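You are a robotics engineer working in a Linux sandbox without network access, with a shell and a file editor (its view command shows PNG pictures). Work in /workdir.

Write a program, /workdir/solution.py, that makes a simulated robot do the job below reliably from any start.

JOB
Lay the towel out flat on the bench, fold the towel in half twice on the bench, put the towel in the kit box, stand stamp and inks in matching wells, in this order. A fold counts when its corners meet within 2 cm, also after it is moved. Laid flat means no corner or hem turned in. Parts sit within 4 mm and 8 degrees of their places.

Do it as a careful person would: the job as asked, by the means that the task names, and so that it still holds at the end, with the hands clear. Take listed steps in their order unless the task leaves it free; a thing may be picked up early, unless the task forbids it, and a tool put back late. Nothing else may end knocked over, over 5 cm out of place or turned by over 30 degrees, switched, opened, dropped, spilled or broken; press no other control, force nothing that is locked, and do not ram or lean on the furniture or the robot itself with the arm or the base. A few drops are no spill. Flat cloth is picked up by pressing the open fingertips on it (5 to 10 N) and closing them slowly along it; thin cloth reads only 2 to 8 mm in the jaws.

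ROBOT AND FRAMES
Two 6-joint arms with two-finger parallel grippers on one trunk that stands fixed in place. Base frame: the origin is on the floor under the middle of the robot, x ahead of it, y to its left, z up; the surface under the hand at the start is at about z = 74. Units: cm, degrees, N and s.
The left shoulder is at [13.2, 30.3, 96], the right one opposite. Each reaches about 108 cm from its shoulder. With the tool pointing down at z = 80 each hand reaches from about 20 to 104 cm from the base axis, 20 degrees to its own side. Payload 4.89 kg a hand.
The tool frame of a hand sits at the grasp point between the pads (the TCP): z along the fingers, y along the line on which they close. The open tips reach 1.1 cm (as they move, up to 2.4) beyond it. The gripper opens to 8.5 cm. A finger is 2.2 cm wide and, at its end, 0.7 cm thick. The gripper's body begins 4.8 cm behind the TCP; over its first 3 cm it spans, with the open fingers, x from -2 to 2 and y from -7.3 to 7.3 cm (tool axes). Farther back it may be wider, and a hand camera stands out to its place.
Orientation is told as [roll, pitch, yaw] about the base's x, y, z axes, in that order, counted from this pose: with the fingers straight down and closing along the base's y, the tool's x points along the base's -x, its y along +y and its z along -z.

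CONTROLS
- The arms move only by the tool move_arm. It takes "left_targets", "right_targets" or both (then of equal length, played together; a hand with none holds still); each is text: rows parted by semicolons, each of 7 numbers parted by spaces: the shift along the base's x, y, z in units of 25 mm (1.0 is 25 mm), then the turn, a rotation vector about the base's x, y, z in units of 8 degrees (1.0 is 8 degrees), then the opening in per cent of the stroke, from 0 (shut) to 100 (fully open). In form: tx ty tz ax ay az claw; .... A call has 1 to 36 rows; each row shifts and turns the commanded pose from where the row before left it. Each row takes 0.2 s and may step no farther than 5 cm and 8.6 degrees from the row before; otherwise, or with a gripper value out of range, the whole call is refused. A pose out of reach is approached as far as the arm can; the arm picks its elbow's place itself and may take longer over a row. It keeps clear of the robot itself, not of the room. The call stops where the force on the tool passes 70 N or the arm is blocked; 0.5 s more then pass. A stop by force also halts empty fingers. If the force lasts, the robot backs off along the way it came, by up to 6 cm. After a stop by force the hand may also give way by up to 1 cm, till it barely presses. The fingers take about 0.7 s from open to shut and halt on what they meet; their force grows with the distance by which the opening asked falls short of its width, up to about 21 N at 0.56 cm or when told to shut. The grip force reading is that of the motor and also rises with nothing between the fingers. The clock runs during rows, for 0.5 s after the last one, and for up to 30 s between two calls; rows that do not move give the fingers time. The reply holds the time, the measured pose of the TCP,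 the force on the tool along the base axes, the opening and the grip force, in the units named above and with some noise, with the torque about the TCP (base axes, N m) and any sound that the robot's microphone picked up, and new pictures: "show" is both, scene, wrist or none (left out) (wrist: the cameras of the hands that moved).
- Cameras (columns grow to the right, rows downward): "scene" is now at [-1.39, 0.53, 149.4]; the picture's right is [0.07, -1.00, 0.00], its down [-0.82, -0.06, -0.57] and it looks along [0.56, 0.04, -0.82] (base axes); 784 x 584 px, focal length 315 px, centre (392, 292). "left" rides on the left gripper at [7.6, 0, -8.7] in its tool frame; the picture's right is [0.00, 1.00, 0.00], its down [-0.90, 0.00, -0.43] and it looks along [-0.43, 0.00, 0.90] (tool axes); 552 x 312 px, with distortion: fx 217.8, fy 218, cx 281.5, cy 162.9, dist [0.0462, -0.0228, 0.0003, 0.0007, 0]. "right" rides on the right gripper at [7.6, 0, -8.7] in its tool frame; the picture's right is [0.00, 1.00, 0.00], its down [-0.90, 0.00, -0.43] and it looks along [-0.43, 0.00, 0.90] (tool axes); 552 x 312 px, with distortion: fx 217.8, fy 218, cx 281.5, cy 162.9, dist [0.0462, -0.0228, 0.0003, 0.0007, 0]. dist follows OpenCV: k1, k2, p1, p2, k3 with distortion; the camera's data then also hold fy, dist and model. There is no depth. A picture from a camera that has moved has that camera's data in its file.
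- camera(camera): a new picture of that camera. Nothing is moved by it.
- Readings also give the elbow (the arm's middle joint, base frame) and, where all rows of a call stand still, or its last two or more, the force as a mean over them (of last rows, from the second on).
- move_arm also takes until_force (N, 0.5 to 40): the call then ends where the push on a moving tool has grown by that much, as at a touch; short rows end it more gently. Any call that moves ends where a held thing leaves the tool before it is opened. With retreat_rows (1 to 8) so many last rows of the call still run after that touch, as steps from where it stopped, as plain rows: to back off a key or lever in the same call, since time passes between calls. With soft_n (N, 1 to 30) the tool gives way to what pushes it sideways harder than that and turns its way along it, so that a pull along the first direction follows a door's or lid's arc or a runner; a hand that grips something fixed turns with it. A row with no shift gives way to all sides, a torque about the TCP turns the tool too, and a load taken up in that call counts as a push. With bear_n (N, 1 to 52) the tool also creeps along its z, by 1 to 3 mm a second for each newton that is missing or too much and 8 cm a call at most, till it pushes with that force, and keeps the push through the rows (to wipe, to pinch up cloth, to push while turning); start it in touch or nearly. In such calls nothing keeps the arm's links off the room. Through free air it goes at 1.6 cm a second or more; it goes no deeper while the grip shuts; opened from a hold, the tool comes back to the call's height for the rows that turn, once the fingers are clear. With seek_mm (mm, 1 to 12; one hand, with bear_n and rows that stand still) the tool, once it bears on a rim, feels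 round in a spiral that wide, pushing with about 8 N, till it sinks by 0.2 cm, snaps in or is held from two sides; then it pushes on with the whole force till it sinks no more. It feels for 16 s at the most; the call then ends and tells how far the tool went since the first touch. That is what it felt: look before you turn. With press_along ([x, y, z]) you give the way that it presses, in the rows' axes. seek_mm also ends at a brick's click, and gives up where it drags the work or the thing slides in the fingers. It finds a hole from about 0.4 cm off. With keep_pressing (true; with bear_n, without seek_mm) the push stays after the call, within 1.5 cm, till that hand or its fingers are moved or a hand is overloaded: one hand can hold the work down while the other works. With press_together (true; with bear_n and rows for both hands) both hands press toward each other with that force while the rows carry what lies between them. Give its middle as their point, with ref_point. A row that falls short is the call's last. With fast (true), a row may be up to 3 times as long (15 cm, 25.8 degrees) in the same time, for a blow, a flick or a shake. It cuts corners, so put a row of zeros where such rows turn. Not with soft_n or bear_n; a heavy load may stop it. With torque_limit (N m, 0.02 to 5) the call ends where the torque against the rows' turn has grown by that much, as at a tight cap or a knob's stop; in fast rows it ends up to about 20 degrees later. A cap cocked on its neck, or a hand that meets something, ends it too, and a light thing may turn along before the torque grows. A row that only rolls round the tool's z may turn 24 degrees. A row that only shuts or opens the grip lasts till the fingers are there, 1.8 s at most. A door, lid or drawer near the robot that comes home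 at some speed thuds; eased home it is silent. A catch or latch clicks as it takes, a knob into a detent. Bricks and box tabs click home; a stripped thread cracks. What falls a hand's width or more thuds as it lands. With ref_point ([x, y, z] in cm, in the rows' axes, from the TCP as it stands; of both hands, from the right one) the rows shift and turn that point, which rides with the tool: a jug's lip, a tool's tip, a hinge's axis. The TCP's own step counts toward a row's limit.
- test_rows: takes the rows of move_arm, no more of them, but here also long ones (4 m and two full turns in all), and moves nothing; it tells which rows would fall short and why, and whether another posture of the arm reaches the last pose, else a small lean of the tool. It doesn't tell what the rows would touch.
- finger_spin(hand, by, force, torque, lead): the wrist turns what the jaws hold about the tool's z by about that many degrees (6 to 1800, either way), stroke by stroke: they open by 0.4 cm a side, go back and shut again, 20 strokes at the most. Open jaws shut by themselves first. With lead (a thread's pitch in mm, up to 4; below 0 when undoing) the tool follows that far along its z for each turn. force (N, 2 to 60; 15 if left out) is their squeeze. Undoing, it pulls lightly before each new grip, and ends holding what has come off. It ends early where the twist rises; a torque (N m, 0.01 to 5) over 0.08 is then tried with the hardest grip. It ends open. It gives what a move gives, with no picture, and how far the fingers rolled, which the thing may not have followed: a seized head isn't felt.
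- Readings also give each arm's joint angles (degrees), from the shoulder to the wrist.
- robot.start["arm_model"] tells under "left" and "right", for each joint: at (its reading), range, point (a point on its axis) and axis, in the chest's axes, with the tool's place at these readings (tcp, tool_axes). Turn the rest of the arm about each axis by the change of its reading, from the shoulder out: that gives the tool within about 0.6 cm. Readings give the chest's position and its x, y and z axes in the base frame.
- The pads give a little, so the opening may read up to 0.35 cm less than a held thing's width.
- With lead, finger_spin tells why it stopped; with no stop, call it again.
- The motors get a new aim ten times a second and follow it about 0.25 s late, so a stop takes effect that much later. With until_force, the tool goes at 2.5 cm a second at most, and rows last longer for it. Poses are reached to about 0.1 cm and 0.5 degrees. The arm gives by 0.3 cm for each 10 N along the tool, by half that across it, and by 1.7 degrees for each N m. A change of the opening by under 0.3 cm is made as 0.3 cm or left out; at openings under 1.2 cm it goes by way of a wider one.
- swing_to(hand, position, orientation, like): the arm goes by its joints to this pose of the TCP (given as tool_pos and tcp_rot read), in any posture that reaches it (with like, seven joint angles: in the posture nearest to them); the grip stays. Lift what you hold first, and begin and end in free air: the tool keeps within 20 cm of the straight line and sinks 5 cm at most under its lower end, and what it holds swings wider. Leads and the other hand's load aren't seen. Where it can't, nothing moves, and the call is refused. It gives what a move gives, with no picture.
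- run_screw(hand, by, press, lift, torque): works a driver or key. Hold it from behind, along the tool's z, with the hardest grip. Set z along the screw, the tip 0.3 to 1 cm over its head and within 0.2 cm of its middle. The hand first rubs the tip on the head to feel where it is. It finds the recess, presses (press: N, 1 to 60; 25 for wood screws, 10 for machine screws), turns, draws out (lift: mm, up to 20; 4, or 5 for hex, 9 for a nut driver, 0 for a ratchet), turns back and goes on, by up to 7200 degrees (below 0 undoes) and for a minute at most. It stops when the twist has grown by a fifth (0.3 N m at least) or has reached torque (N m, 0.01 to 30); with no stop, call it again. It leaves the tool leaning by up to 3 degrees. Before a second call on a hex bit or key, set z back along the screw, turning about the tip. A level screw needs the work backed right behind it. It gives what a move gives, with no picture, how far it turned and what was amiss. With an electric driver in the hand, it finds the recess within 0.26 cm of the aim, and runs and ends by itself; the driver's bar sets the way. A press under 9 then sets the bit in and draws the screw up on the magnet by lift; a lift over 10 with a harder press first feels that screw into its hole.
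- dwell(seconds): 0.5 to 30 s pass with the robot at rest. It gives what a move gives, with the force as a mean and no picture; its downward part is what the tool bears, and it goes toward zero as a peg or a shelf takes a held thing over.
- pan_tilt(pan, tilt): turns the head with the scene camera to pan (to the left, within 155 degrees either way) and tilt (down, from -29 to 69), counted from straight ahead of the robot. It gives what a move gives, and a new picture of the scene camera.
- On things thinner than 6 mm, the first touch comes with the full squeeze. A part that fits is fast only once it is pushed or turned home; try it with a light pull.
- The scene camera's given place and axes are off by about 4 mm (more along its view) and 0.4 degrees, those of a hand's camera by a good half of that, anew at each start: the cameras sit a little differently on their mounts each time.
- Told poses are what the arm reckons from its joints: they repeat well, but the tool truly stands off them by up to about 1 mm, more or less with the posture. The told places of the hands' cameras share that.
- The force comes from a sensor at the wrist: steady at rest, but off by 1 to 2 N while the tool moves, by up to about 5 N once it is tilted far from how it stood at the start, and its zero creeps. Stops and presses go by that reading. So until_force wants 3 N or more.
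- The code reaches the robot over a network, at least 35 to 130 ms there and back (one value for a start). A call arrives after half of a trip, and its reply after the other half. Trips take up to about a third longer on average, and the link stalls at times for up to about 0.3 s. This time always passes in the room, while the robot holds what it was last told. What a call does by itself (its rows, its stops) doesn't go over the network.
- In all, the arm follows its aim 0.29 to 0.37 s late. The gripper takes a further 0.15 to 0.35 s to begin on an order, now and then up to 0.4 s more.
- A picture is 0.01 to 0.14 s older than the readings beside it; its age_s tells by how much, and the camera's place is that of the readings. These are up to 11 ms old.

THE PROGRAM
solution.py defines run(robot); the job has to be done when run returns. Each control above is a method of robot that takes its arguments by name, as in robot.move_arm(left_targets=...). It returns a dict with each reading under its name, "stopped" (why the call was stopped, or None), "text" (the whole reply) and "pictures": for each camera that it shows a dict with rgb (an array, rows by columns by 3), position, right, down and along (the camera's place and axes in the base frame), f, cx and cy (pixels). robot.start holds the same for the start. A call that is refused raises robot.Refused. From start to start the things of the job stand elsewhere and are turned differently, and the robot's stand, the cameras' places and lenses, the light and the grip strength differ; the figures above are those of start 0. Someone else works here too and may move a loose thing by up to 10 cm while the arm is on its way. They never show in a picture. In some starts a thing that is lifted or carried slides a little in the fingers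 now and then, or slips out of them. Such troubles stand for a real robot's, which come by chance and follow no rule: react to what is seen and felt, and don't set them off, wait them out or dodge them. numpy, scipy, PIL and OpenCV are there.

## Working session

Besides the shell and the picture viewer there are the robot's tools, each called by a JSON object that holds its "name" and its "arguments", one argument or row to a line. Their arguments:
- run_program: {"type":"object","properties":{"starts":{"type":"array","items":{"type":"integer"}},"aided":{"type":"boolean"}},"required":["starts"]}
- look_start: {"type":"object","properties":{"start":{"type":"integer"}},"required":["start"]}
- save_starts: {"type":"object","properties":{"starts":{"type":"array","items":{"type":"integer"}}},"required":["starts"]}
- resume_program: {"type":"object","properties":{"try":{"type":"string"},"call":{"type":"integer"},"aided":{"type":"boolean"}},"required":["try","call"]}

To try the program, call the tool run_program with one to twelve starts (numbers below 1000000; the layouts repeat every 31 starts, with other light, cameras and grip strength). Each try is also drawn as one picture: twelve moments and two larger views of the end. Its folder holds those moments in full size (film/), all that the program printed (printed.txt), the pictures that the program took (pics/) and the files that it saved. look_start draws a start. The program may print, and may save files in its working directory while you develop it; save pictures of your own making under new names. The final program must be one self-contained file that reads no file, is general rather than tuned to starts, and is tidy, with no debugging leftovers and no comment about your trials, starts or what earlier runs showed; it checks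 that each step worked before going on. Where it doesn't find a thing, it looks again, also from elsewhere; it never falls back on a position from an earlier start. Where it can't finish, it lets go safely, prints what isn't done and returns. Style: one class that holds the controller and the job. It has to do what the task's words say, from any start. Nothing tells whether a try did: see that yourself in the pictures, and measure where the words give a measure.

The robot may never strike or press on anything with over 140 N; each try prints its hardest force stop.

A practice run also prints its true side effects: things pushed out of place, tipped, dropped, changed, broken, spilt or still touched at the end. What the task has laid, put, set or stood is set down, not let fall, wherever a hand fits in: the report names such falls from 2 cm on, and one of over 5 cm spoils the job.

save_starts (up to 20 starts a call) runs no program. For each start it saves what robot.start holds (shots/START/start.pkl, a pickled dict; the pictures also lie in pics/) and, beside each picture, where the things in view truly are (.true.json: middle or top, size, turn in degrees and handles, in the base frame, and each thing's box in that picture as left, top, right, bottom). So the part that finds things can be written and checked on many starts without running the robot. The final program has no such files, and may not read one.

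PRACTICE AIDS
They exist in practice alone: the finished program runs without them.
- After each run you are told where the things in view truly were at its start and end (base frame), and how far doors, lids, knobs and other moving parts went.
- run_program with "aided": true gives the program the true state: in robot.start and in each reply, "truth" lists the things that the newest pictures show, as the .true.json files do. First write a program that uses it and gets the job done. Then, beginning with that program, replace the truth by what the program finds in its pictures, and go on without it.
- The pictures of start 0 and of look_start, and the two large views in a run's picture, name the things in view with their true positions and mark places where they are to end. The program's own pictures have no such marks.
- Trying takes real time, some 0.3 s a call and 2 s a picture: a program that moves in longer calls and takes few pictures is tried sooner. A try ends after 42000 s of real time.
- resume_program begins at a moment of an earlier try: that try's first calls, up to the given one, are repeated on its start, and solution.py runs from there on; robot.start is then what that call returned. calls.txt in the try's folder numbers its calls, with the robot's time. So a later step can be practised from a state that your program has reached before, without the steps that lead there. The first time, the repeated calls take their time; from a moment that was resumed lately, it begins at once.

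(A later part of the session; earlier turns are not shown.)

```bash
cd /workdir && wc -l src/*.py dev/*.py && cat src/00_head.py src/10_arm.py
```

```text
   114 src/00_head.py
   259 src/10_arm.py
   161 src/20_see.py
   194 src/30_survey.py
   167 src/40_towel_see.py
   411 src/50_towel_hold.py
   204 src/60_fold.py
   190 src/70_parts.py
    68 dev/base.py
     8 dev/bot.py
  1700 dev/core.py
    11 dev/crop.py
    26 dev/e1.py
    28 dev/e2.py
    24 dev/e3.py
    32 dev/e4.py
    15 dev/e5.py
     9 dev/ed.py
    13 dev/f1.py
    13 dev/gs.py
    90 dev/harness.py
    14 dev/lint.py
    44 dev/m1.py
    24 dev/m2.py
    29 dev/m3.py
    11 dev/maps.py
    15 dev/mont.py
    11 dev/nudge.py
    28 dev/off.py
    10 dev/own.py
     5 dev/rep.py
    11 dev/save.py
     1 dev/saved.py
    18 dev/seq.py
    14 dev/sil.py
    20 dev/t1.py
    10 dev/t2.py
    28 dev/t3.py
    11 dev/t4.py
    18 dev/t5.py
    13 dev/t6.py
    19 dev/t7.py
    24 dev/t8.py
    56 dev/vis.py
    10 dev/w1.py
     7 dev/w2.py
    29 dev/w3.py
     4 dev/w4.py
    17 dev/w5.py
    32 dev/w6.py
    25 dev/w7.py
    18 dev/w8.py
    59 dev/w9.py
    47 dev/x.py
    19 dev/x1.py
    38 dev/x2.py
  4476 total
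"""Lay a towel flat, fold it twice, put it in the kit box, then seat the stamp and the inks.

Units are cm, degrees and N, in the base frame.  A hand's pose is six numbers: the point where
its shut fingertips meet, its yaw, and its lean (a level vector toward which the fingers point,
as long as the angle by which they leave the vertical).
"""
from itertools import combinations, permutations, product, takewhile
from types import SimpleNamespace

import cv2
import numpy as np
from scipy import ndimage
from scipy.optimize import least_squares
from scipy.spatial.transform import Rotation

HANDS = ("left", "right")
SIDE = {"left": 1.0, "right": -1.0}
OTHER = {"left": "right", "right": "left"}

BENCH_Z = 74.0
STROKE = 8.5                    # widest opening of the jaws
TIP = 2.4                       # from the TCP to the shut fingertips
WRIST_RANGE = 168.0
MAX_LEAN = 42.0                 # at the bench; with more, the forearm comes down on things
ARM_GAP = 3.5                   # least room between the two arms
ROOM = (15.0, 135.0, -105.0, 115.0)     # x and y bounds of the bench map
WOOD = np.array([1.17, 1.0, 0.815])     # the bench's colour in a balanced picture
WOOD_WARMTH = 0.35

TOWEL_LONG, TOWEL_SHORT = 47.3, 34.4
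TOWEL_DIAGONAL = float(np.hypot(TOWEL_LONG, TOWEL_SHORT))
PAD_LONG, PAD_SHORT = TOWEL_LONG / 2, TOWEL_SHORT / 2      # the towel, folded twice
LAYER = 0.1                     # thickness of the cloth under a fingertip
HOVER = 0.12                    # of a smoothing finger over the cloth, so as not to drag it
OUTLINE_STEP = 0.2
RIM = np.array([(a, b) for a in np.linspace(-0.5, 0.5, 11) for b in np.linspace(-0.5, 0.5, 9)
                if 0.5 in (abs(a), abs(b))])        # points round a unit square
BITES = (2.4, 4.2, 3.2, 5.4)    # how much of a corner a pinch takes in, try after try
TRAIL_WIDTHS = (7, 10, 13, 14, 14, 12, 10, 8, 6)    # room beside a trailed towel, tail to head
FOLDING_ARC = ((0.14, 6.5), (0.42, 12.5), (0.6, 12.5), (0.92, 5.5), (0.95, 1.3), (1.0, 1.2))
FOLDING_BITES = (2.7, 3.2, 2.9, 3.8)
CREASE_BITES = (1.6, 2.2, 2.8)

WELL_PITCH, STAMP_PITCH = 5.4, 5.8
WELL_Z = BENCH_Z + 2.3          # top of the insert that holds the wells
RING_RADIUS = 2.47
CAP_RADIUS = 1.8
POT_HEIGHT = 4.9
STAMP_SIDE, BLOCK_HEIGHT, STAMP_HEIGHT = 3.8, 2.7, 6.3
KNOB_RADIUS = 1.28
TRAY_Z = BENCH_Z + 0.5          # floor of the tray, and of the box
BOX_HALF, BOX_DEPTH = 14.5, 3.1
BAY_HALVES = np.array([13.8, 10.5])     # of the box's compartment for the towel
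INKS = ("red", "yellow", "green", "blue")
PART_HEIGHT = {"stamp": STAMP_HEIGHT, **dict.fromkeys(INKS, POT_HEIGHT)}
GRIP_HEIGHT = {"stamp": BLOCK_HEIGHT, **dict.fromkeys(INKS, 2.4)}    # fingertips above a part's foot


class KitJob:
    """Controls the two arms and carries out the job."""

    def __init__(self, robot):
        self.robot = robot
        self.state = dict(robot.start)
        self.opening = {hand: self.state[hand + "_grip_width"] for hand in HANDS}
        self.arms = {hand: self.measure_arm(robot.start["arm_model"][hand]) for hand in HANDS}
        self.mount_error = {"left": np.zeros(3), "right": np.zeros(3), "scene": np.zeros(3)}
        self.bench = None
        self.box = None
        self.parts = {}
        self.done = []
        self.site = None
        self.towel_near = None
        self.misses = []

    # ------------------------------------------------------------------ small geometry

    @staticmethod
    def unit(vector):
        vector = np.asarray(vector, float)
        return vector / np.maximum(np.linalg.norm(vector, axis=-1, keepdims=True), 1e-9)

    @staticmethod
    def heading(vector):
        return float(np.degrees(np.arctan2(vector[1], vector[0])))

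    @staticmethod
    def toward(degrees):
        return np.array([np.cos(np.radians(degrees)), np.sin(np.radians(degrees))])

    @staticmethod
    def leftward(vector):
        return np.array([-vector[1], vector[0]])

    @staticmethod
    def wrap(degrees, period=360.0):
        return (degrees + period / 2) % period - period / 2

    @staticmethod
    def gap(a, b):
        return float(np.linalg.norm(np.asarray(a)[:2] - np.asarray(b)[:2]))

    @staticmethod
    def at(point, z, yaw, lean=(0.0, 0.0)):
        return np.array([point[0], point[1], z, yaw, lean[0], lean[1]], float)

    @staticmethod
    def shifted(pose, by=(0.0, 0.0), z=None):
        pose = np.array(pose, float)
        pose[:2] += by
        if z is not None:
            pose[2] = z
        return pose

    # ------------------------------------------------------------------ arm model

    def measure_arm(self, model):
        """Link lengths and offsets of one arm, from the robot's own description."""
        points = np.array(model["point"]) + self.state["chest position"]
        normal = np.array(model["axis"][1])
        base, shoulder, _, elbow, wrist, _, flange = points

        def in_plane(vector):
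            return np.linalg.norm(vector - normal * (vector @ normal))

        tcp = np.array(model["tcp"]) + self.state["chest position"]
        knuckle = (flange - wrist) @ model["axis"][5]
        return SimpleNamespace(
            base=base, upper=in_plane(elbow - shoulder), fore=in_plane(wrist - elbow),
            offset=(points[5] - base) @ normal, knuckle=abs(knuckle),
            hand=abs((tcp - wrist) @ model["axis"][6]) + TIP)

    @staticmethod
    def turn_of(pose):
        lean = Rotation.from_rotvec([pose[5], -pose[4], 0.0], degrees=True)
        return lean * Rotation.from_euler("z", pose[3], degrees=True)

    def fingers_of(self, pose):
        angle = np.radians(np.hypot(pose[4], pose[5]))
        return np.append(np.sin(angle) * self.unit(pose[4:6]), -np.cos(angle))

    def pose(self, hand):
        """The hand's present pose, with its yaw counted the way that the wrist can turn."""
        turn = Rotation.from_euler("xyz", self.state[hand + "_tcp_rot"], degrees=True)
        fingers = turn.apply([0.0, 0.0, -1.0])
        lean = np.degrees(np.arccos(np.clip(-fingers[2], -1, 1))) * self.unit(fingers[:2])
        tip = np.array(self.state[hand + "_tool_pos"]) + TIP * fingers
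        pose = self.at(tip, tip[2], 0.0, lean)
        pose[3] = (self.turn_of(pose).inv() * turn).as_rotvec(degrees=True)[2]
        return self.unwound(hand, pose)

    def unwound(self, hand, pose):
        joints = self.posture(hand, pose)
        about = joints.bearing + joints.twist
        return self.at(pose, pose[2], about + self.wrap(pose[3] - about), pose[4:6])

    def posture(self, hand, pose):
        """Where the arm's joints are for a pose, and how much reach it has to spare."""
        arm = self.arms[hand]
        fingers = self.fingers_of(pose)
        knuckle = pose[:3] - arm.hand * fingers
        out = (knuckle - arm.base)[:2]
        skew = np.arcsin(np.clip(arm.offset / np.linalg.norm(out), -1, 1))
        bearing = self.heading(out) - np.degrees(skew)
        ahead = np.append(self.toward(bearing), 0.0)
        normal = np.append(self.toward(bearing + 90), 0.0)
        forward = self.unit(np.cross(fingers, normal))
        corner = knuckle - arm.knuckle * forward
        wrist = corner - arm.offset * normal
        span = np.linalg.norm(wrist - arm.base)
        cosine = (arm.upper ** 2 + span ** 2 - arm.fore ** 2) / (2 * arm.upper * span)
        rise = np.arctan2(wrist[2] - arm.base[2], (wrist - arm.base) @ ahead)
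        rise += np.arccos(np.clip(cosine, -1, 1))
        elbow = arm.base + arm.upper * (np.cos(rise) * ahead + [0.0, 0.0, np.sin(rise)])
        return SimpleNamespace(bearing=bearing, spare=arm.upper + arm.fore - span, elbow=elbow,
                               wrist=wrist, corner=corner, knuckle=knuckle,
                               inboard=arm.offset * normal,
                               cramped=span < 25 or (wrist - arm.base) @ ahead < 15,
                               twist=-self.heading(self.turn_of(pose).inv().apply(forward)))

    def reachable(self, hand, pose):
        return self.posture(hand, pose).spare >= 0.7

    def comfortable(self, hand, pose, spare=1.2):
        """Whether the arm takes a pose neither stretched nor folded up nor wound to its end."""
        joints = self.posture(hand, pose)
        return joints.spare >= spare and abs(joints.twist) < WRIST_RANGE and not joints.cramped

    def leaned(self, hand, pose, way=None):
        """The pose, leaning just as far as the arm needs (outward unless told), else drawn in."""
        if self.reachable(hand, pose):
            return pose
        outward = self.unit(pose[:2] - self.arms[hand].base[:2])
        way = outward if way is None else way
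        along, most = pose[4:6] @ way, np.clip(MAX_LEAN + pose[2] - BENCH_Z - 2, MAX_LEAN, 76)
        room = max(np.sqrt(max(along ** 2 + most ** 2 - pose[4:6] @ pose[4:6], 0)) - along, 0)

        def eased(amount):
            inward, lean = -max(amount - room, 0) * outward, min(amount, room) * way
            return pose + [*inward, 0, 0, *lean]

        low, high = 0.0, room + 30
        for _ in range(9):
            middle = (low + high) / 2
            low, high = (low, middle) if self.reachable(hand, eased(middle)) else (middle, high)
        return eased(high)

    def body(self, hand, pose, opening):
        """Spheres (x, y, z, radius) that cover the arm and its hand."""
        joints, base = self.posture(hand, pose), self.arms[hand].base
        turn = self.turn_of(pose)
        camera_side, closing, back = turn.apply([[-1, 0, 0], [0, 1, 0], [0, 0, 1]])
        tip, inboard = pose[:3], joints.inboard
        limbs = [(base + inboard, joints.elbow + inboard, 7.5),
                 (joints.elbow + inboard, joints.elbow, 7.5),
                 (joints.elbow, joints.wrist, 5.0),
                 (joints.wrist - 0.1 * inboard, joints.corner, 5.0),
                 (1.2 * joints.corner - 0.2 * joints.knuckle, joints.knuckle, 4.7),
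                 (joints.knuckle + 2 * back, tip + 11 * back, 4.7),
                 (tip + 11.5 * back - 2.5 * camera_side, tip + 12 * back + 8 * camera_side, 3.0)]
        for sign in (-1, 1):
            root = tip + 8 * back + sign * (2.5 + 0.3 * opening) * closing
            limbs.append((tip + back + sign * opening / 2 * closing, root, 2.2))
        spheres = []
        for start, end, radius in limbs:
            count = int(np.linalg.norm(end - start) / (0.6 * radius)) + 2
            spheres += [[*centre, radius] for centre in np.linspace(start, end, count)]
        return np.array(spheres)

    def headroom(self, pose, opening):
        """How far a hand, apart from its fingertips, stays above the bench and what is on it."""
        half = opening / 2
        outline = [(1.1, half + 1.3, 3.0), (2.0, half + 3.0, 5.0), (2.0, 6.4 + 0.22 * half, 8.5),
                   (4.3, 2.5, 11.0)]
        points = [(a * x, b * y, z) for x, y, z in outline for a in (-1, 1) for b in (-1, 1)]
        points += [(x, y, z) for x, z in ((-5.5, 10.0), (-9.8, 11.0)) for y in (-2.4, 2.4)]
        points = pose[:3] + self.turn_of(pose).apply(points)
        floor = np.select([self.depth_in_bay(points) > 1, self.depth_in_box(points) > -1,
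                           self.clearance(points) < 1],
                          [TRAY_Z, TRAY_Z + BOX_DEPTH, TRAY_Z + STAMP_HEIGHT], BENCH_Z)
        return float((points[:, 2] - floor).min())

    def room_between(self, poses, opening=4.0):
        """The clear distance between the two arms at these poses."""
        return self.apart(*(self.body(hand, poses[hand], opening) for hand in HANDS))

    @staticmethod
    def apart(first, second):
        distance = np.linalg.norm(first[:, None, :3] - second[None, :, :3], axis=2)
        return float((distance - first[:, None, 3] - second[None, :, 3]).min())

    def cheapest(self, options, opening):
        """Of each hand's options (a pose and a cost), the best that keep the arms apart, or None."""
        for choice in sorted(product(*options.values()), key=lambda both: sum(o.cost for o in both)):
            for hand, option in zip(options, choice):
                if not hasattr(option, "body"):
                    option.body = self.body(hand, option.pose, opening)
            if len(choice) == 1 or self.apart(choice[0].body, choice[1].body) > ARM_GAP:
                return dict(zip(options, choice))
        return None

    # ------------------------------------------------------------------ motion

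    def call(self, control, **arguments):
        reply = getattr(self.robot, control)(**arguments)
        self.state.update(reply)
        return reply

    def send(self, rows, **options):
        targets = {hand + "_targets": "; ".join(" ".join(f"{value:.4f}" for value in row)
                                                for row in own) for hand, own in rows.items()}
        return self.call("move_arm", **targets, **options)

    def rows_along(self, hand, poses):
        turns = Rotation.concatenate([self.turn_of(pose) for pose in poses])
        tcp = poses[:, :3] - TIP * turns.apply([0.0, 0.0, -1.0])
        steps = (turns[1:] * turns[:-1].inv()).as_rotvec(degrees=True)
        claw = np.full(len(steps), np.clip(100 * self.opening[hand] / STROKE, 0, 100))
        return np.column_stack([np.diff(tcp, axis=0) / 2.5, steps / 8, claw])

    def timed(self, paths, step, ease):
        """Turn waypoints into one pose a row, in step for both hands and smoothed over `ease`."""
        routes = {}
        for hand, waypoints in paths.items():
            stops = [self.pose(hand)]
            stops += [self.unwound(hand, self.leaned(hand, pose)) for pose in waypoints]
            legs = [np.linspace(a, b, 13)[1:] for a, b in zip(stops, stops[1:])]
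            routes[hand] = np.array(stops[:1] + [self.leaned(hand, p) for p in np.vstack(legs)])
        effort = 1e-6
        for hand, route in routes.items():
            rows = self.rows_along(hand, route)
            effort = np.maximum(effort, np.linalg.norm(rows[:, :3], axis=1) * 2.5 / step)
            effort = np.maximum(effort, np.linalg.norm(rows[:, 3:6], axis=1))
        clock = np.concatenate([[0.0], np.cumsum(effort)])
        ticks = np.linspace(0.0, clock[-1], int(np.ceil(clock[-1])) + 1)
        ticks = np.pad(ticks, ease - 1, mode="edge")
        window = np.ones(ease) / ease
        return {hand: np.column_stack([np.convolve(np.interp(ticks, clock, column), window, "valid")
                                       for column in route.T]) for hand, route in routes.items()}

    def move(self, paths, step=4.5, ease=2, opening=None, **options):
        """Lead each hand through its waypoints.  True if nothing stopped it and it got there."""
        if opening is not None:
            self.opening.update({hand: opening for hand in paths})
        routes = self.timed(paths, step, ease)
        for first in range(0, len(next(iter(routes.values()))) - 1, 35):
            rows = {}
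            for hand, route in routes.items():
                part = route[first + 1:first + 36]
                part = part + np.outer(np.linspace(1, 0, len(part) + 1)[1:],
                                       self.pose(hand) - route[first])
                rows[hand] = self.rows_along(hand, np.vstack([self.pose(hand), part, part[-1]]))
            try:
                if self.send(rows, **options)["stopped"]:
                    return False
            except self.robot.Refused:
                return False
        return all(np.linalg.norm(self.pose(hand)[:3] - route[-1, :3]) < 1.5
                   for hand, route in routes.items())

    def go(self, paths, **options):
        """A move that has to arrive."""
        if not self.move(paths, **options):
            raise RuntimeError(self.state["stopped"] or "a hand did not get to its place")

    def set_jaws(self, hands, opening):
        self.opening.update({hand: opening for hand in hands})
        self.send({hand: [[0, 0, 0, 0, 0, 0, 100 * opening / STROKE]] for hand in hands})

    def width(self, hand):
        return self.state[hand + "_grip_width"]

    def risen(self, hand, z):
        """The hand's pose, upright and at least this high."""
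        pose = self.pose(hand)
        return self.at(pose, max(pose[2], z), pose[3])

    def travel(self, goals, over=BENCH_Z + 12, **options):
        """Take empty hands to their goals, high enough to pass over all that is on the bench."""
        def paths():
            return {hand: [self.risen(hand, over), self.shifted(goal, z=max(goal[2], over)), goal]
                    for hand, goal in goals.items()}

        if len(goals) == 1:
            self.make_way(*paths().popitem())
        if not self.move(paths(), **options):
            if self.state["stopped"]:
                raise RuntimeError(self.state["stopped"])
            self.park(*(hand for hand in HANDS if hand not in self.holding()))
            self.go(paths(), **options)

    def make_way(self, hand, waypoints):
        """Park the idle arm if it stands in the way of the working one."""
        idle, stops = OTHER[hand], [self.pose(hand), *waypoints]
        poses = np.vstack([np.linspace(a, b, 5) for a, b in zip(stops, stops[1:])])
        room = min(self.room_between({hand: self.leaned(hand, pose), idle: self.pose(idle)}, STROKE)
                   for pose in poses)
        if room < 6 and idle not in self.holding():
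            self.park(idle)

    def parked(self, hand):
        aside = 14.0 if hand == "left" else 4.0
        return self.at(self.arms[hand].base[:2] + [42.0, aside], BENCH_Z + 26, 0.0)

    def park(self, *hands):
        self.go({hand: [self.risen(hand, BENCH_Z + 14), self.parked(hand)] for hand in hands})

    def workable(self, hand, pose, opening):
        """Whether a hand can take a pose over the bench while the other one is parked."""
        poses = {hand: pose, OTHER[hand]: self.parked(OTHER[hand])}
        return (self.comfortable(hand, pose, 0.7) and self.headroom(pose, opening) > 0.5
                and self.room_between(poses) > ARM_GAP)
```

```bash
cd /workdir && cat src/20_see.py src/30_survey.py src/40_towel_see.py
```

```text
    # ------------------------------------------------------------------ cameras

    def picture(self, camera):
        return self.prepared(camera, self.call("camera", camera=camera)["pictures"][camera])

    def prepared(self, camera, raw):
        """A picture with its corrected camera, and a mask of the pixels that aren't robot."""
        axes = np.array([raw["right"], raw["down"], raw["along"]], float)
        picture = SimpleNamespace(
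            rgb=self.balanced(raw["rgb"]), axes=axes,
            position=np.asarray(raw["position"]) + self.mount_error[camera] @ axes,
            focal=np.array([raw["f"], raw.get("fy", raw["f"])]),
            centre=np.array([raw["cx"], raw["cy"]]) - 0.5, dist=raw.get("dist", np.zeros(5)))
        picture.clear = np.ones(picture.rgb.shape[:2], np.uint8)
        ball = self.unit([point for point in np.ndindex(3, 3, 3) if point != (1, 1, 1)]
                         - np.ones(3))
        for hand in HANDS:
            if hand == camera:
                solids = self.own_fingers(hand)
            else:
                solids = [sphere[:3] + 1.25 * sphere[3] * ball
                          for sphere in self.body(hand, self.pose(hand), self.width(hand))]
            for solid in solids:
                pixels = self.project(picture, solid)
                pixels = pixels[np.isfinite(pixels).all(axis=1)].astype(np.int32)
                if len(pixels) > 2:
                    cv2.fillConvexPoly(picture.clear, cv2.convexHull(pixels), 0)
        return picture

    def balanced(self, rgb):
        """The picture with its colour cast taken out, so that wood always looks alike."""
        rgb = np.array(rgb, np.float32)
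        red, green, blue = np.moveaxis(rgb, -1, 0)
        unclipped = green * np.minimum((green + 4) / (blue + 4), 1.2)
        red += np.clip((red - 240) / 12, 0, 1) * np.maximum(unclipped - red, 0)
        some = rgb[::3, ::3].reshape(-1, 3)
        warmth = self.warmth(some)
        wood = some[(warmth > 0.16) & (warmth < 0.62) & (some[:, 1] > 70)]
        if len(wood) < 600:
            return rgb
        return rgb * np.float32(WOOD / np.median(wood / wood[:, 1:2], axis=0))

    def own_fingers(self, hand):
        """Corner points of convex solids that cover a hand's fingers, for its own camera."""
        pose, half = self.pose(hand), self.width(hand) / 2
        short = self.shortening(2 * half)
        pad = [(half - 0.25, short - 0.25), (half + 1.2, short - 0.25),
               (half - 0.25, short + 4), (half + 2.0, short + 4)]
        link = [(half - 0.8, short + 3.5), (half + 4.2, short + 3.2), (half + 4.2, 9), (-0.1, 9)]
        return [pose[:3] + self.turn_of(pose).apply([(x, sign * y, z) for y, z in outline
                                                     for x in (-depth, depth)])
                for sign in (-1, 1) for outline, depth in ((pad, 1.3), (link, 2.1))]

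    @staticmethod
    def project(picture, points):
        """Pixels of base-frame points; NaN for those far outside the view."""
        local = (np.asarray(points, float) - picture.position) @ picture.axes.T
        depth = np.where(local[..., 2] > 0.5, local[..., 2], np.nan)
        x, y = local[..., 0] / depth, local[..., 1] / depth
        k1, k2, p1, p2, k3 = picture.dist
        r = np.minimum(x * x + y * y, 2.6)
        gain = 1 + r * (k1 + r * (k2 + r * k3))
        bent = np.stack([x * gain + 2 * p1 * x * y + p2 * (r + 2 * x * x),
                         y * gain + 2 * p2 * x * y + p1 * (r + 2 * y * y)], axis=-1)
        return picture.centre + picture.focal * np.clip(bent, -30, 30)

    def sample(self, picture, points):
        """The colours that a picture shows at a 2-D array of points, and which it really sees."""
        pixels = np.nan_to_num(self.project(picture, points), nan=-9.0).astype(np.float32)
        rgb = cv2.remap(picture.rgb, pixels, None, cv2.INTER_LINEAR, borderMode=cv2.BORDER_REPLICATE)
        return rgb, cv2.remap(picture.clear, pixels, None, cv2.INTER_NEAREST) > 0

    @staticmethod
    def grid(bounds, cell, z):
        """A level raster of points: rows run along x and columns along y."""
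        x, y = np.mgrid[bounds[0]:bounds[1]:cell, bounds[2]:bounds[3]:cell]
        return SimpleNamespace(origin=np.array([bounds[0], bounds[2]]), cell=cell,
                               points=np.dstack([x, y, np.full_like(x, z)]))

    def grid_around(self, point, half, cell, z):
        return self.grid((point[0] - half, point[0] + half, point[1] - half, point[1] + half),
                         cell, z)

    @staticmethod
    def read(grid, layer, points):
        """Values of a raster at base-frame points."""
        index = (np.asarray(points)[..., :2] - grid.origin) / grid.cell
        values = ndimage.map_coordinates(layer, index.reshape(-1, 2).T, order=1, mode="nearest")
        return values.reshape(index.shape[:-1])

    @staticmethod
    def warmth(rgb):
        """Red over blue, in logs: high on wood, near zero on the towel, below it on stripes."""
        return np.log((rgb[..., 0] + 4.0) / (rgb[..., 2] + 4.0))

    @staticmethod
    def ink_strength(rgb, ink):
        """How strongly each pixel shows an ink's colour; above zero counts as that colour."""
        red, green, blue = np.moveaxis(np.log(rgb + 12.0), -1, 0)
        return {"red": np.minimum(red - green - 0.36, 1.5 * (red - green) - (red - blue) - 0.05),
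                "yellow": np.minimum(2 * green - blue - red - 0.18, red - green + 0.12),
                "green": np.minimum(green - red - 0.09, 3 * (green - blue) - 0.15),
                "blue": np.minimum(blue - red - 0.25, 3 * (blue - green) - 0.3)}[ink]

    @staticmethod
    def disc(radius):
        return cv2.getStructuringElement(cv2.MORPH_ELLIPSE, (2 * radius + 1, 2 * radius + 1))

    def tidied(self, mask, opened, closed=0):
        mask = cv2.morphologyEx(mask.astype(np.uint8), cv2.MORPH_CLOSE, self.disc(closed))
        return cv2.morphologyEx(mask, cv2.MORPH_OPEN, self.disc(opened)) > 0

    @staticmethod
    def largest(mask, weight=None):
        labels, count = ndimage.label(mask)
        if not count:
            return np.zeros(mask.shape, bool)
        sizes = ndimage.sum(mask if weight is None else weight, labels, range(1, count + 1))
        return labels == 1 + np.argmax(sizes)

    def fingertip_pixels(self, picture):
        """Middle column, spacing and top row of the wide-open fingertips; None if unclear."""
        found = []
        for sign in (-1, 1):
            column, row = (picture.centre + [76 * sign, 38]).astype(int)
            patch = picture.rgb[row - 25:row + 40, column - 30:column + 30]
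            shade = cv2.GaussianBlur(1.6 * patch[..., 0] - patch[..., 2], (0, 0), 0.7)
            shade = cv2.resize(shade, None, fx=4, fy=4, interpolation=cv2.INTER_CUBIC)
            dark = self.largest(self.tidied(shade < np.percentile(shade, [10, 70]).mean(), 4))
            x, y, wide, _ = cv2.boundingRect(dark.astype(np.uint8))
            found.append((column - 30.5 + (x + wide * (sign < 0)) / 4, row - 25.5 + y / 4, y))
        (u0, v0, top0), (u1, v1, top1) = found
        if abs(v0 - v1) > 1.6 or abs(u1 - u0 - 151) > 12 or min(top0, top1) < 8:
            return None
        return (u0 + u1) / 2, u1 - u0, (v0 + v1) / 2

    def calibrate(self, hand, pictures):
        """Find how a hand's camera sits on its mount from where it sees its own fingertips."""
        seen = [tips for tips in map(self.fingertip_pixels, pictures) if tips]
        if not seen:
            return
        column, spacing, row = np.median(seen, axis=0)
        focal, centre = pictures[0].focal, pictures[0].centre
        depth = STROKE * focal[0] / spacing
        self.mount_error[hand] = np.array([(centre[0] - column) / focal[0] * depth,
                                           1.76 - (row - centre[1]) / focal[1] * (depth - 0.6),
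                                           12.25 - depth])

    def viewpoint(self, hand, target, distance, yaws):
        """The most upright pose whose camera has the target in view, clear of the fingers."""
        outward = self.unit(target[:2] - self.arms[hand].base[:2])
        for lean in range(0, 75, 3):
            for yaw in yaws:
                pose = self.at(target, 0.0, yaw, lean * outward)
                sight, mount = self.turn_of(pose).apply([[0.15, 0, -0.99], [-7.6, 0, 8.7 + TIP]])
                pose[:3] = np.append(target[:2], BENCH_Z) - distance * sight - mount
                pose[2] = max(pose[2], BENCH_Z + 9)
                if self.comfortable(hand, pose):
                    return pose
        return pose

    # ------------------------------------------------------------------ the bench

    def survey(self):
        self.bench = self.map_room()
        self.towel_near = self.bench.towel
        self.find_kit(self.bench.kit)
        self.mark_obstacles()
        self.site = self.choose_site()

    def map_room(self):
        """Map the bench with all cameras, from more places until it shows the towel and the kit."""
        pictures = {camera: [self.picture(camera)] for camera in (*HANDS, "scene")}
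        for ahead, spread, pan in ((60.0, 0.0, 25.0), (66.0, 12.0, -25.0), (52.0, -8.0, 50.0)):
            places = {hand: (ahead, self.robot.start[hand + "_tool_pos"][1] + 6) for hand in HANDS}
            places["left"] += np.array([0, spread])
            self.travel({hand: self.at(places[hand], BENCH_Z + 42, -70 * SIDE[hand])
                         for hand in HANDS}, opening=STROKE)
            reply = self.call("pan_tilt", pan=pan, tilt=48.0)
            pictures["scene"].append(self.prepared("scene", reply["pictures"]["scene"]))
            for hand in HANDS:
                pictures[hand].append(self.picture(hand))
                self.calibrate(hand, pictures[hand])
            bench = self.map_bench(sum(pictures.values(), []))
            if bench.towel is not None and bench.kit is not None:
                return bench
        raise RuntimeError("the towel or the kit is nowhere to be seen")

    def map_bench(self, pictures):
        """Join pictures into a top view: the bench top, the towel, the kit and other things."""
        grid = self.grid(ROOM, 0.5, BENCH_Z)
        seen, cold, vivid, inked = (np.zeros(grid.points.shape[:2]) for _ in range(4))
        for picture in pictures:
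            rgb, valid = self.sample(picture, grid.points)
            rgb = cv2.GaussianBlur(rgb, (0, 0), 0.7)
            warmth = self.warmth(rgb)
            seen += valid
            cold += valid & (warmth < WOOD_WARMTH - 0.18)
            vivid += valid & (warmth > WOOD_WARMTH + 0.35)
            inked += valid & (np.maximum(self.ink_strength(rgb, "red"),
                                         self.ink_strength(rgb, "green")) > 0)
        wooden = self.largest(self.tidied((seen > 0) & (cold <= 0.25 * seen), 7))
        inside = self.inside_edges(grid, wooden)
        heap = self.largest(self.tidied((inside > 1.5) & (cold > 0.6 * seen), 2))
        kit = (inked > 0) & (inside > 1.5)
        return SimpleNamespace(
            grid=grid, inside=inside,
            clutter=self.tidied((vivid > 0.5 * seen) & (inside > 1.5), 2),
            towel=grid.points[heap][:, :2].mean(axis=0) if heap.sum() > 250 else None,
            kit=np.median(grid.points[kit][:, :2], axis=0) if kit.sum() > 40 else None)

    def inside_edges(self, grid, wooden):
        """For each cell, how far it lies inside the rectangle that fits the wooden top."""
        if not wooden.any():
            return np.zeros(wooden.shape)
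        points = grid.points[..., :2]
        rim = points[wooden & ~ndimage.binary_erosion(wooden)]
        rim = rim[(rim[:, 0] < ROOM[1] - 2) & (rim[:, 1] > ROOM[2] + 2)]

        def crowding(angle):
            counts = [np.bincount((rim @ self.toward(angle + turn) + 300).astype(int))
                      for turn in (0, 90)]
            return sum((count ** 2).sum() for count in counts)

        angle = max(np.arange(-45, 45, 0.5), key=crowding)
        inside = points[..., 0] - ROOM[0] - 5
        for turn in (0, 90, 180, 270):
            way = self.toward(angle + turn)
            counts, edges = np.histogram(points[wooden] @ way, np.arange(-200.25, 200, 0.5))
            counts = ndimage.uniform_filter1d(counts.astype(float), 3)
            edge = edges[1:][counts > 0.3 * np.percentile(counts[counts > 1], 75)].max()
            inside = np.minimum(inside, edge - points @ way + 1.2 * min(way[0], 0))
        return inside

    def round_things(self, picture, grid, ink, radius, hollow):
        """Middles of an ink's rings (hollow) or caps that a picture shows on a level plane."""
        rgb, valid = self.sample(picture, grid.points)
        strength = cv2.GaussianBlur(self.ink_strength(rgb, ink), (0, 0), 0.08 / grid.cell)
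        mask = ((strength > 0) & valid).astype(np.float32)
        reach = int((radius + 0.7) / grid.cell)
        distance = grid.cell * np.hypot(*np.mgrid[-reach:reach + 1, -reach:reach + 1])
        filled = (distance < radius - 0.1) & (distance > (radius - 0.55) * hollow - 0.01)
        around = (distance > radius + 0.25) & (distance < radius + 0.7)
        core = distance < 1.3
        kernel = filled / filled.sum() - 0.6 * around / around.sum() - hollow * core / core.sum()
        match = cv2.filter2D(mask, -1, kernel.astype(np.float32), borderType=cv2.BORDER_CONSTANT)
        match = cv2.GaussianBlur(match, (0, 0), 0.1 / grid.cell)
        best = np.unravel_index(match.argmax(), match.shape)
        return grid.points[best][:2] if match[best] > (0.45 if hollow else 0.62) else None

    def box_in(self, picture, near):
        """The kit box, placed by its rings or the pots in them; None unless three show."""
        low, high = (self.grid_around(near, 28, 0.1, z) for z in (WELL_Z, TRAY_Z + POT_HEIGHT - 0.4))
        rings = {rank: self.round_things(picture, high, ink, CAP_RADIUS, False) if ink in self.done
                 else self.round_things(picture, low, ink, RING_RADIUS, True)
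                 for rank, ink in enumerate(INKS)}
        rings = {rank: ring for rank, ring in rings.items() if ring is not None}
        if len(rings) < 3:
            return None
        slope, first = np.polyfit(list(rings), list(rings.values()), 1)
        if (abs(np.linalg.norm(slope) - WELL_PITCH) > 0.3
                or any(self.gap(first + rank * slope, ring) > 0.4 for rank, ring in rings.items())):
            return None
        along = -self.unit(slope)
        across = self.leftward(along)
        middle = first + 1.5 * slope
        wells = {ink: middle + (1.5 - rank) * WELL_PITCH * along for rank, ink in enumerate(INKS)}
        wells["stamp"] = wells["red"] + STAMP_PITCH * along
        centre = wells["yellow"] + 0.2 * along + 10.9 * across
        return SimpleNamespace(along=along, across=across, wells=wells, centre=centre,
                               bay=centre + 3.3 * across)

    def views_over(self, near):
        """Pictures of the bench round a point, by the right hand from one place after another."""
        for aside, distance, yaw in (((0, 0), 40, 90), ((0, -10), 50, 90), ((-6, 4), 46, 45),
                                     ((6, 10), 54, 90)):
            self.travel({"right": self.viewpoint("right", near + aside, distance, [yaw])})
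            yield self.picture("right")

    def find_kit(self, near):
        """Place the box and the pots; the stamp is first looked for amid the pots."""
        for picture in self.views_over(near):
            self.box = self.box or self.box_in(picture, near)
            grid = self.grid_around(near, 32, 0.1, TRAY_Z + POT_HEIGHT)
            for ink in INKS:
                cap = self.round_things(picture, grid, ink, CAP_RADIUS, False)
                if cap is not None:
                    self.parts.setdefault(ink, cap)
            if self.box and len(self.parts) == len(INKS):
                self.parts["stamp"] = np.median(list(self.parts.values()), axis=0)
                return
        raise RuntimeError("the kit box or a pot was not found")

    def find_box(self):
        near = self.box.wells["yellow"]
        for picture in self.views_over(near):
            box = self.box_in(picture, near)
            if box:
                self.box = box
                return
        raise RuntimeError("the kit box was not found")

    def depth_in_box(self, points):
        axes = np.column_stack([self.box.along, self.box.across])
        return BOX_HALF - np.abs((points[..., :2] - self.box.centre) @ axes).max(axis=-1)

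    def depth_in_bay(self, points):
        axes = np.column_stack([self.box.along, self.box.across])
        return (BAY_HALVES - np.abs((points[..., :2] - self.box.bay) @ axes)).min(axis=-1)

    def mark_obstacles(self):
        """Add to the map how far each cell is from the box, the tray and other things."""
        points = self.bench.grid.points[..., :2]
        taken = self.bench.clutter | (self.depth_in_box(points) > 0)
        pots = np.array(list(self.parts.values()))
        axes = np.linalg.svd(pots - pots.mean(axis=0))[2].T
        taken |= ((points @ axes > (pots @ axes).min(axis=0) - [2.8, 3.5])
                  & (points @ axes < (pots @ axes).max(axis=0) + [2.8, 3.5])).all(axis=2)
        self.bench.clear = self.bench.grid.cell * (ndimage.distance_transform_edt(~taken)
                                                   - ndimage.distance_transform_edt(taken))

    def clearance(self, points):
        return self.read(self.bench.grid, self.bench.clear, points)

    def on_bench(self, points):
        return self.read(self.bench.grid, self.bench.inside, points)

    def choose_site(self):
        """The free part of the bench where both hands get at the spread towel best."""
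        centres = self.bench.grid.points[::2, ::2, :2].reshape(-1, 2)
        centres = centres[np.minimum(self.clearance(centres), self.on_bench(centres)) > 16]
        if not len(centres):
            raise RuntimeError("there is no room to spread the towel")
        best = None
        for angle in range(-45, 46, 5):
            ahead, left = self.toward(angle), self.toward(angle + 90)
            outline = centres[:, None] + RIM * [TOWEL_LONG, TOWEL_SHORT] @ [left, ahead]
            margins = [self.clearance(outline).min(axis=1) - 1.5,
                       self.on_bench(outline).min(axis=1) - 3.5]
            for hand in HANDS:
                side = centres + SIDE[hand] * (TOWEL_LONG / 2 - 1) * left
                near, far = (side + way * (TOWEL_SHORT / 2 - 1) * ahead for way in (-1, 1))
                x, y = (near - self.arms[hand].base[:2]).T
                margins += [self.clearance(near) - 4.0, 31 + 29 * SIDE[hand] * np.arctan2(y, x)]
                margins += [0.6 * (103.0 - np.linalg.norm(corner - self.arms[hand].base[:2], axis=1))
                            for corner in (near, far)]
            score = -np.exp(-0.6 * np.array(margins)).sum(axis=0) - 1e-4 * abs(angle)
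            if best is None or score.max() > best.score:
                best = SimpleNamespace(score=score.max(), centre=centres[score.argmax()],
                                       ahead=ahead, left=left, angle=float(angle))
        return best

    def on_site(self, ahead, left):
        return self.site.centre + ahead * self.site.ahead + left * self.site.left

    # ------------------------------------------------------------------ seeing the towel

    def cloth_layers(self, picture):
        """The picture repainted in three layers: what is not wood, what surely is, and the stripes."""
        rgb = cv2.GaussianBlur(picture.rgb, (0, 0), 0.9)
        warmth = self.warmth(rgb)
        calm = cv2.GaussianBlur(warmth, (0, 0), 1.0)
        wood = ndimage.binary_erosion(calm > WOOD_WARMTH - 0.11)
        seeds = np.int32(wood + 2 * ndimage.binary_erosion(calm < WOOD_WARMTH - 0.28))
        relief = np.dstack([100 + 350 * warmth, 120 * np.log(rgb[..., 2] + 30) - 430, 0 * warmth])
        labels = cv2.watershed(np.uint8(np.clip(relief, 0, 255)), seeds)[1:-1, 1:-1]
        cloth = np.pad((labels == 2) + 0.5 * (labels < 0), 1, mode="edge")
        layers = np.float32(np.dstack([cloth, wood, np.log(picture.rgb[..., 0] + 10)]))
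        return SimpleNamespace(**{**vars(picture), "rgb": layers})

    def silhouette(self, pictures, near, half, cell):
        """The towel's outline from above, and where it runs out of sight; None if it isn't seen."""
        grid = self.grid_around(near, half, cell, BENCH_Z + 0.25)
        inside = self.on_bench(grid.points)
        cloth, weights, weave = 0.0, 0.0, 0.0
        for picture in pictures:
            layers, valid = self.sample(self.cloth_layers(picture), grid.points)
            top = np.uint8(inside > 3.5)
            wood = cv2.findNonZero(np.uint8(valid & (layers[..., 1] > 0.5) & (inside > -4)))
            if wood is not None:
                cv2.fillConvexPoly(top, cv2.convexHull(wood), 1)
            ray = grid.points - picture.position
            weight = valid * ray[..., 2] ** 4 / (ray ** 2).sum(axis=2) ** 4
            cloth += weight * layers[..., 0] * top
            weights += weight
            weave += weight * self.weave_of(layers, cell)
        mask = ndimage.binary_fill_holes(self.largest(self.tidied(cloth > 0.5 * weights, 1, 1)))
        area = mask.sum() * cell ** 2
        if area < 0.7 * half:
            return None
        contour = max(cv2.findContours(np.uint8(mask), cv2.RETR_EXTERNAL, cv2.CHAIN_APPROX_NONE)[0],
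                      key=len)[:, 0, ::-1]
        outline = self.evened(grid.origin + cell * contour)
        unseen = np.pad(weights[1:-1, 1:-1] == 0, 1, constant_values=True)
        unseen = np.float32(ndimage.binary_dilation(unseen, iterations=4))
        return SimpleNamespace(outline=outline, cut=self.read(grid, unseen, outline) > 0, area=area,
                               centre=grid.points[mask][:, :2].mean(axis=0), grid=grid,
                               weave=ndimage.gaussian_filter(weave, 1.5 / cell))

    def weave_of(self, layers, cell):
        """Which way the stripes run, as complex numbers whose phase is four times their angle."""
        slope = np.dstack(np.gradient(cv2.GaussianBlur(layers[..., 2], (0, 0), 0.2 / cell))) @ [1, 1j]
        within = cv2.erode(np.uint8(layers[..., 0] > 0.5), self.disc(round(0.9 / cell)))
        return within * abs(slope) * np.exp(4j * np.angle(slope))

    def runs_with_weave(self, shape, start, end):
        """Near 1 if the stripes beside a line follow it all the way, as by an uncovered hem."""
        line, aside = np.linspace(start, end, 24)[3:-3], self.leftward(self.unit(end - start))
        weave = self.read(shape.grid, shape.weave, [line + 2.5 * aside, line - 2.5 * aside])
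        agreement = weave * np.exp(-4j * np.radians(self.heading(end - start)))
        return float((agreement.real / (abs(weave) + 0.03 * abs(weave).max() + 1e-30)).mean(axis=1).max())

    @staticmethod
    def evened(contour):
        """A closed contour, smoothed, running anticlockwise in even steps."""
        if cv2.contourArea(np.float32(contour), oriented=True) < 0:
            contour = contour[::-1]
        contour = ndimage.gaussian_filter1d(contour, 1.0, axis=0, mode="wrap")
        contour = np.vstack([contour, contour[0]])
        way = np.concatenate([[0], np.cumsum(np.linalg.norm(np.diff(contour, axis=0), axis=1))])
        steps = np.arange(0, way[-1], OUTLINE_STEP)
        return np.column_stack([np.interp(steps, way, column) for column in contour.T])

    def tips_of(self, shape):
        """The points of an outline, each with its outward way and how like a corner it is."""
        def arms(length):
            count = round(length / OUTLINE_STEP)
            return (self.unit(np.roll(shape.outline, sign * count, axis=0) - shape.outline)
                    for sign in (1, -1))

        def angles(length):
            back, on = arms(length)
            return np.degrees(np.arctan2(*back.T[::-1]) - np.arctan2(*on.T[::-1])) % 360

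        angle = (angles(1.4) + angles(3.0)) / 2
        out = self.unit(np.subtract(*arms(3.0)) @ [[0, 1], [-1, 0]])
        span = round(5 / OUTLINE_STEP)
        peaks = ((angle == ndimage.minimum_filter1d(angle, span, mode="wrap")) & (angle < 160)
                 & ~ndimage.maximum_filter1d(shape.cut, span, mode="wrap"))
        return [SimpleNamespace(point=shape.outline[i], out=out[i], angle=angle[i], turn=0.0,
                                blunt=np.clip((0.6 * angle[i] + 0.4 * wide - 100) / 25, 0, 3))
                for i, wide in zip(np.flatnonzero(peaks), angles(8.0)[peaks])]

    def look_at(self, target, distance, yaws=(-90, 0, 90)):
        """A picture of a place on the bench, by the left hand unless that is far from it."""
        spans = {hand: self.gap(target, self.arms[hand].base) for hand in HANDS}
        hand = "left" if 30 < spans["left"] < max(85, spans["right"] + 8) else "right"
        self.travel({hand: self.viewpoint(hand, target, distance, yaws)}, opening=STROKE)
        return self.picture(hand)

    def find_towel(self, distance=52):
        """The whole outline of the towel, from as many pictures as that takes."""
        near = self.towel_near
        for attempt in range(2):
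            pictures, target = [], near + [0.0, (distance - 36) / 2]
            for _ in range(4):
                pictures.append(self.look_at(target, distance))
                shape = self.silhouette(pictures, near, 55, 0.15)
                if shape is None or shape.cut.sum() < 4:
                    break
                hidden = shape.outline[shape.cut]
                worst = max(hidden, key=lambda p: min(self.gap(p, one.position) for one in pictures))
                target = 0.7 * worst + 0.3 * shape.centre
            if shape is not None:
                self.towel_near = shape.centre
                return shape
            near = self.map_room().towel
        raise RuntimeError("the towel was not found")

    def box_round(self, shape):
        """The rectangle along an outline's sides, anticlockwise from far left, and its flaws."""
        outline = shape.outline
        rough = self.evened_corners(cv2.boxPoints(cv2.minAreaRect(np.float32(outline))))
        sides = []
        for start, end in zip(rough, np.roll(rough, -1, axis=0)):
            along = self.unit(end - start)
            way, depth = ((outline - start) @ np.column_stack([along, self.leftward(along)])).T
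            own = outline[(way > 3) & (way < self.gap(start, end) - 3) & (depth < depth.max() / 2)]
            if len(own) < 10:
                return None
            sides.append(cv2.fitLine(np.float32(own), cv2.DIST_HUBER, 0.2, 0.01, 0.01).reshape(2, 2))
        corners = np.array([self.crossing(sides[i - 1], sides[i]) for i in range(4)])
        far_left = (corners - shape.centre) @ (self.site.ahead + 0.6 * self.site.left)
        corners = np.roll(corners, -far_left.argmax(), axis=0)
        strays = [cv2.pointPolygonTest(np.float32(corners), tuple(point), True) for point in outline]
        return SimpleNamespace(
            corners=corners, sides=np.linalg.norm(np.roll(corners, -1, axis=0) - corners, axis=1),
            missing=np.array([np.linalg.norm(outline - corner, axis=1).min() for corner in corners]),
            stray=np.abs(strays).max())

    @staticmethod
    def evened_corners(corners):
        return corners if cv2.contourArea(corners, oriented=True) > 0 else corners[::-1]

    @staticmethod
    def crossing(first, second):
        """Where two lines, each a direction and a point, meet."""
        way = np.linalg.lstsq(np.column_stack([first[0], -second[0]]), second[1] - first[1],
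                              rcond=None)[0]
        return np.array(first[1] + way[0] * first[0], float)

    def corners_of(self, shape):
        """The corners of the rectangle round an outline, as tips by side and by hand."""
        box, corners = self.box_round(shape), {"near": {}, "far": {}}
        if box is None:
            raise RuntimeError("the towel has lost its shape")
        for rank, (side, hand) in enumerate((("far", "left"), ("near", "left"),
                                             ("near", "right"), ("far", "right"))):
            before, point, after = box.corners[(rank + np.arange(-1, 2)) % 4]
            aside, ahead = self.unit(point - np.roll([before, after], rank, axis=0))
            corners[side][hand] = SimpleNamespace(point=point, aside=aside, ahead=ahead,
                                                  out=self.unit(aside + ahead),
                                                  missing=box.missing[rank])
        return corners

    def misfit(self, shape, deep, wide):
        """How far an outline is from a rectangle of this size on the site: in sides, in corners."""
        box = self.box_round(shape)
        if box is None:
            return np.inf, np.inf
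        return abs(box.sides - [deep, wide, deep, wide]).max(), max(box.stray, box.missing.max())
```

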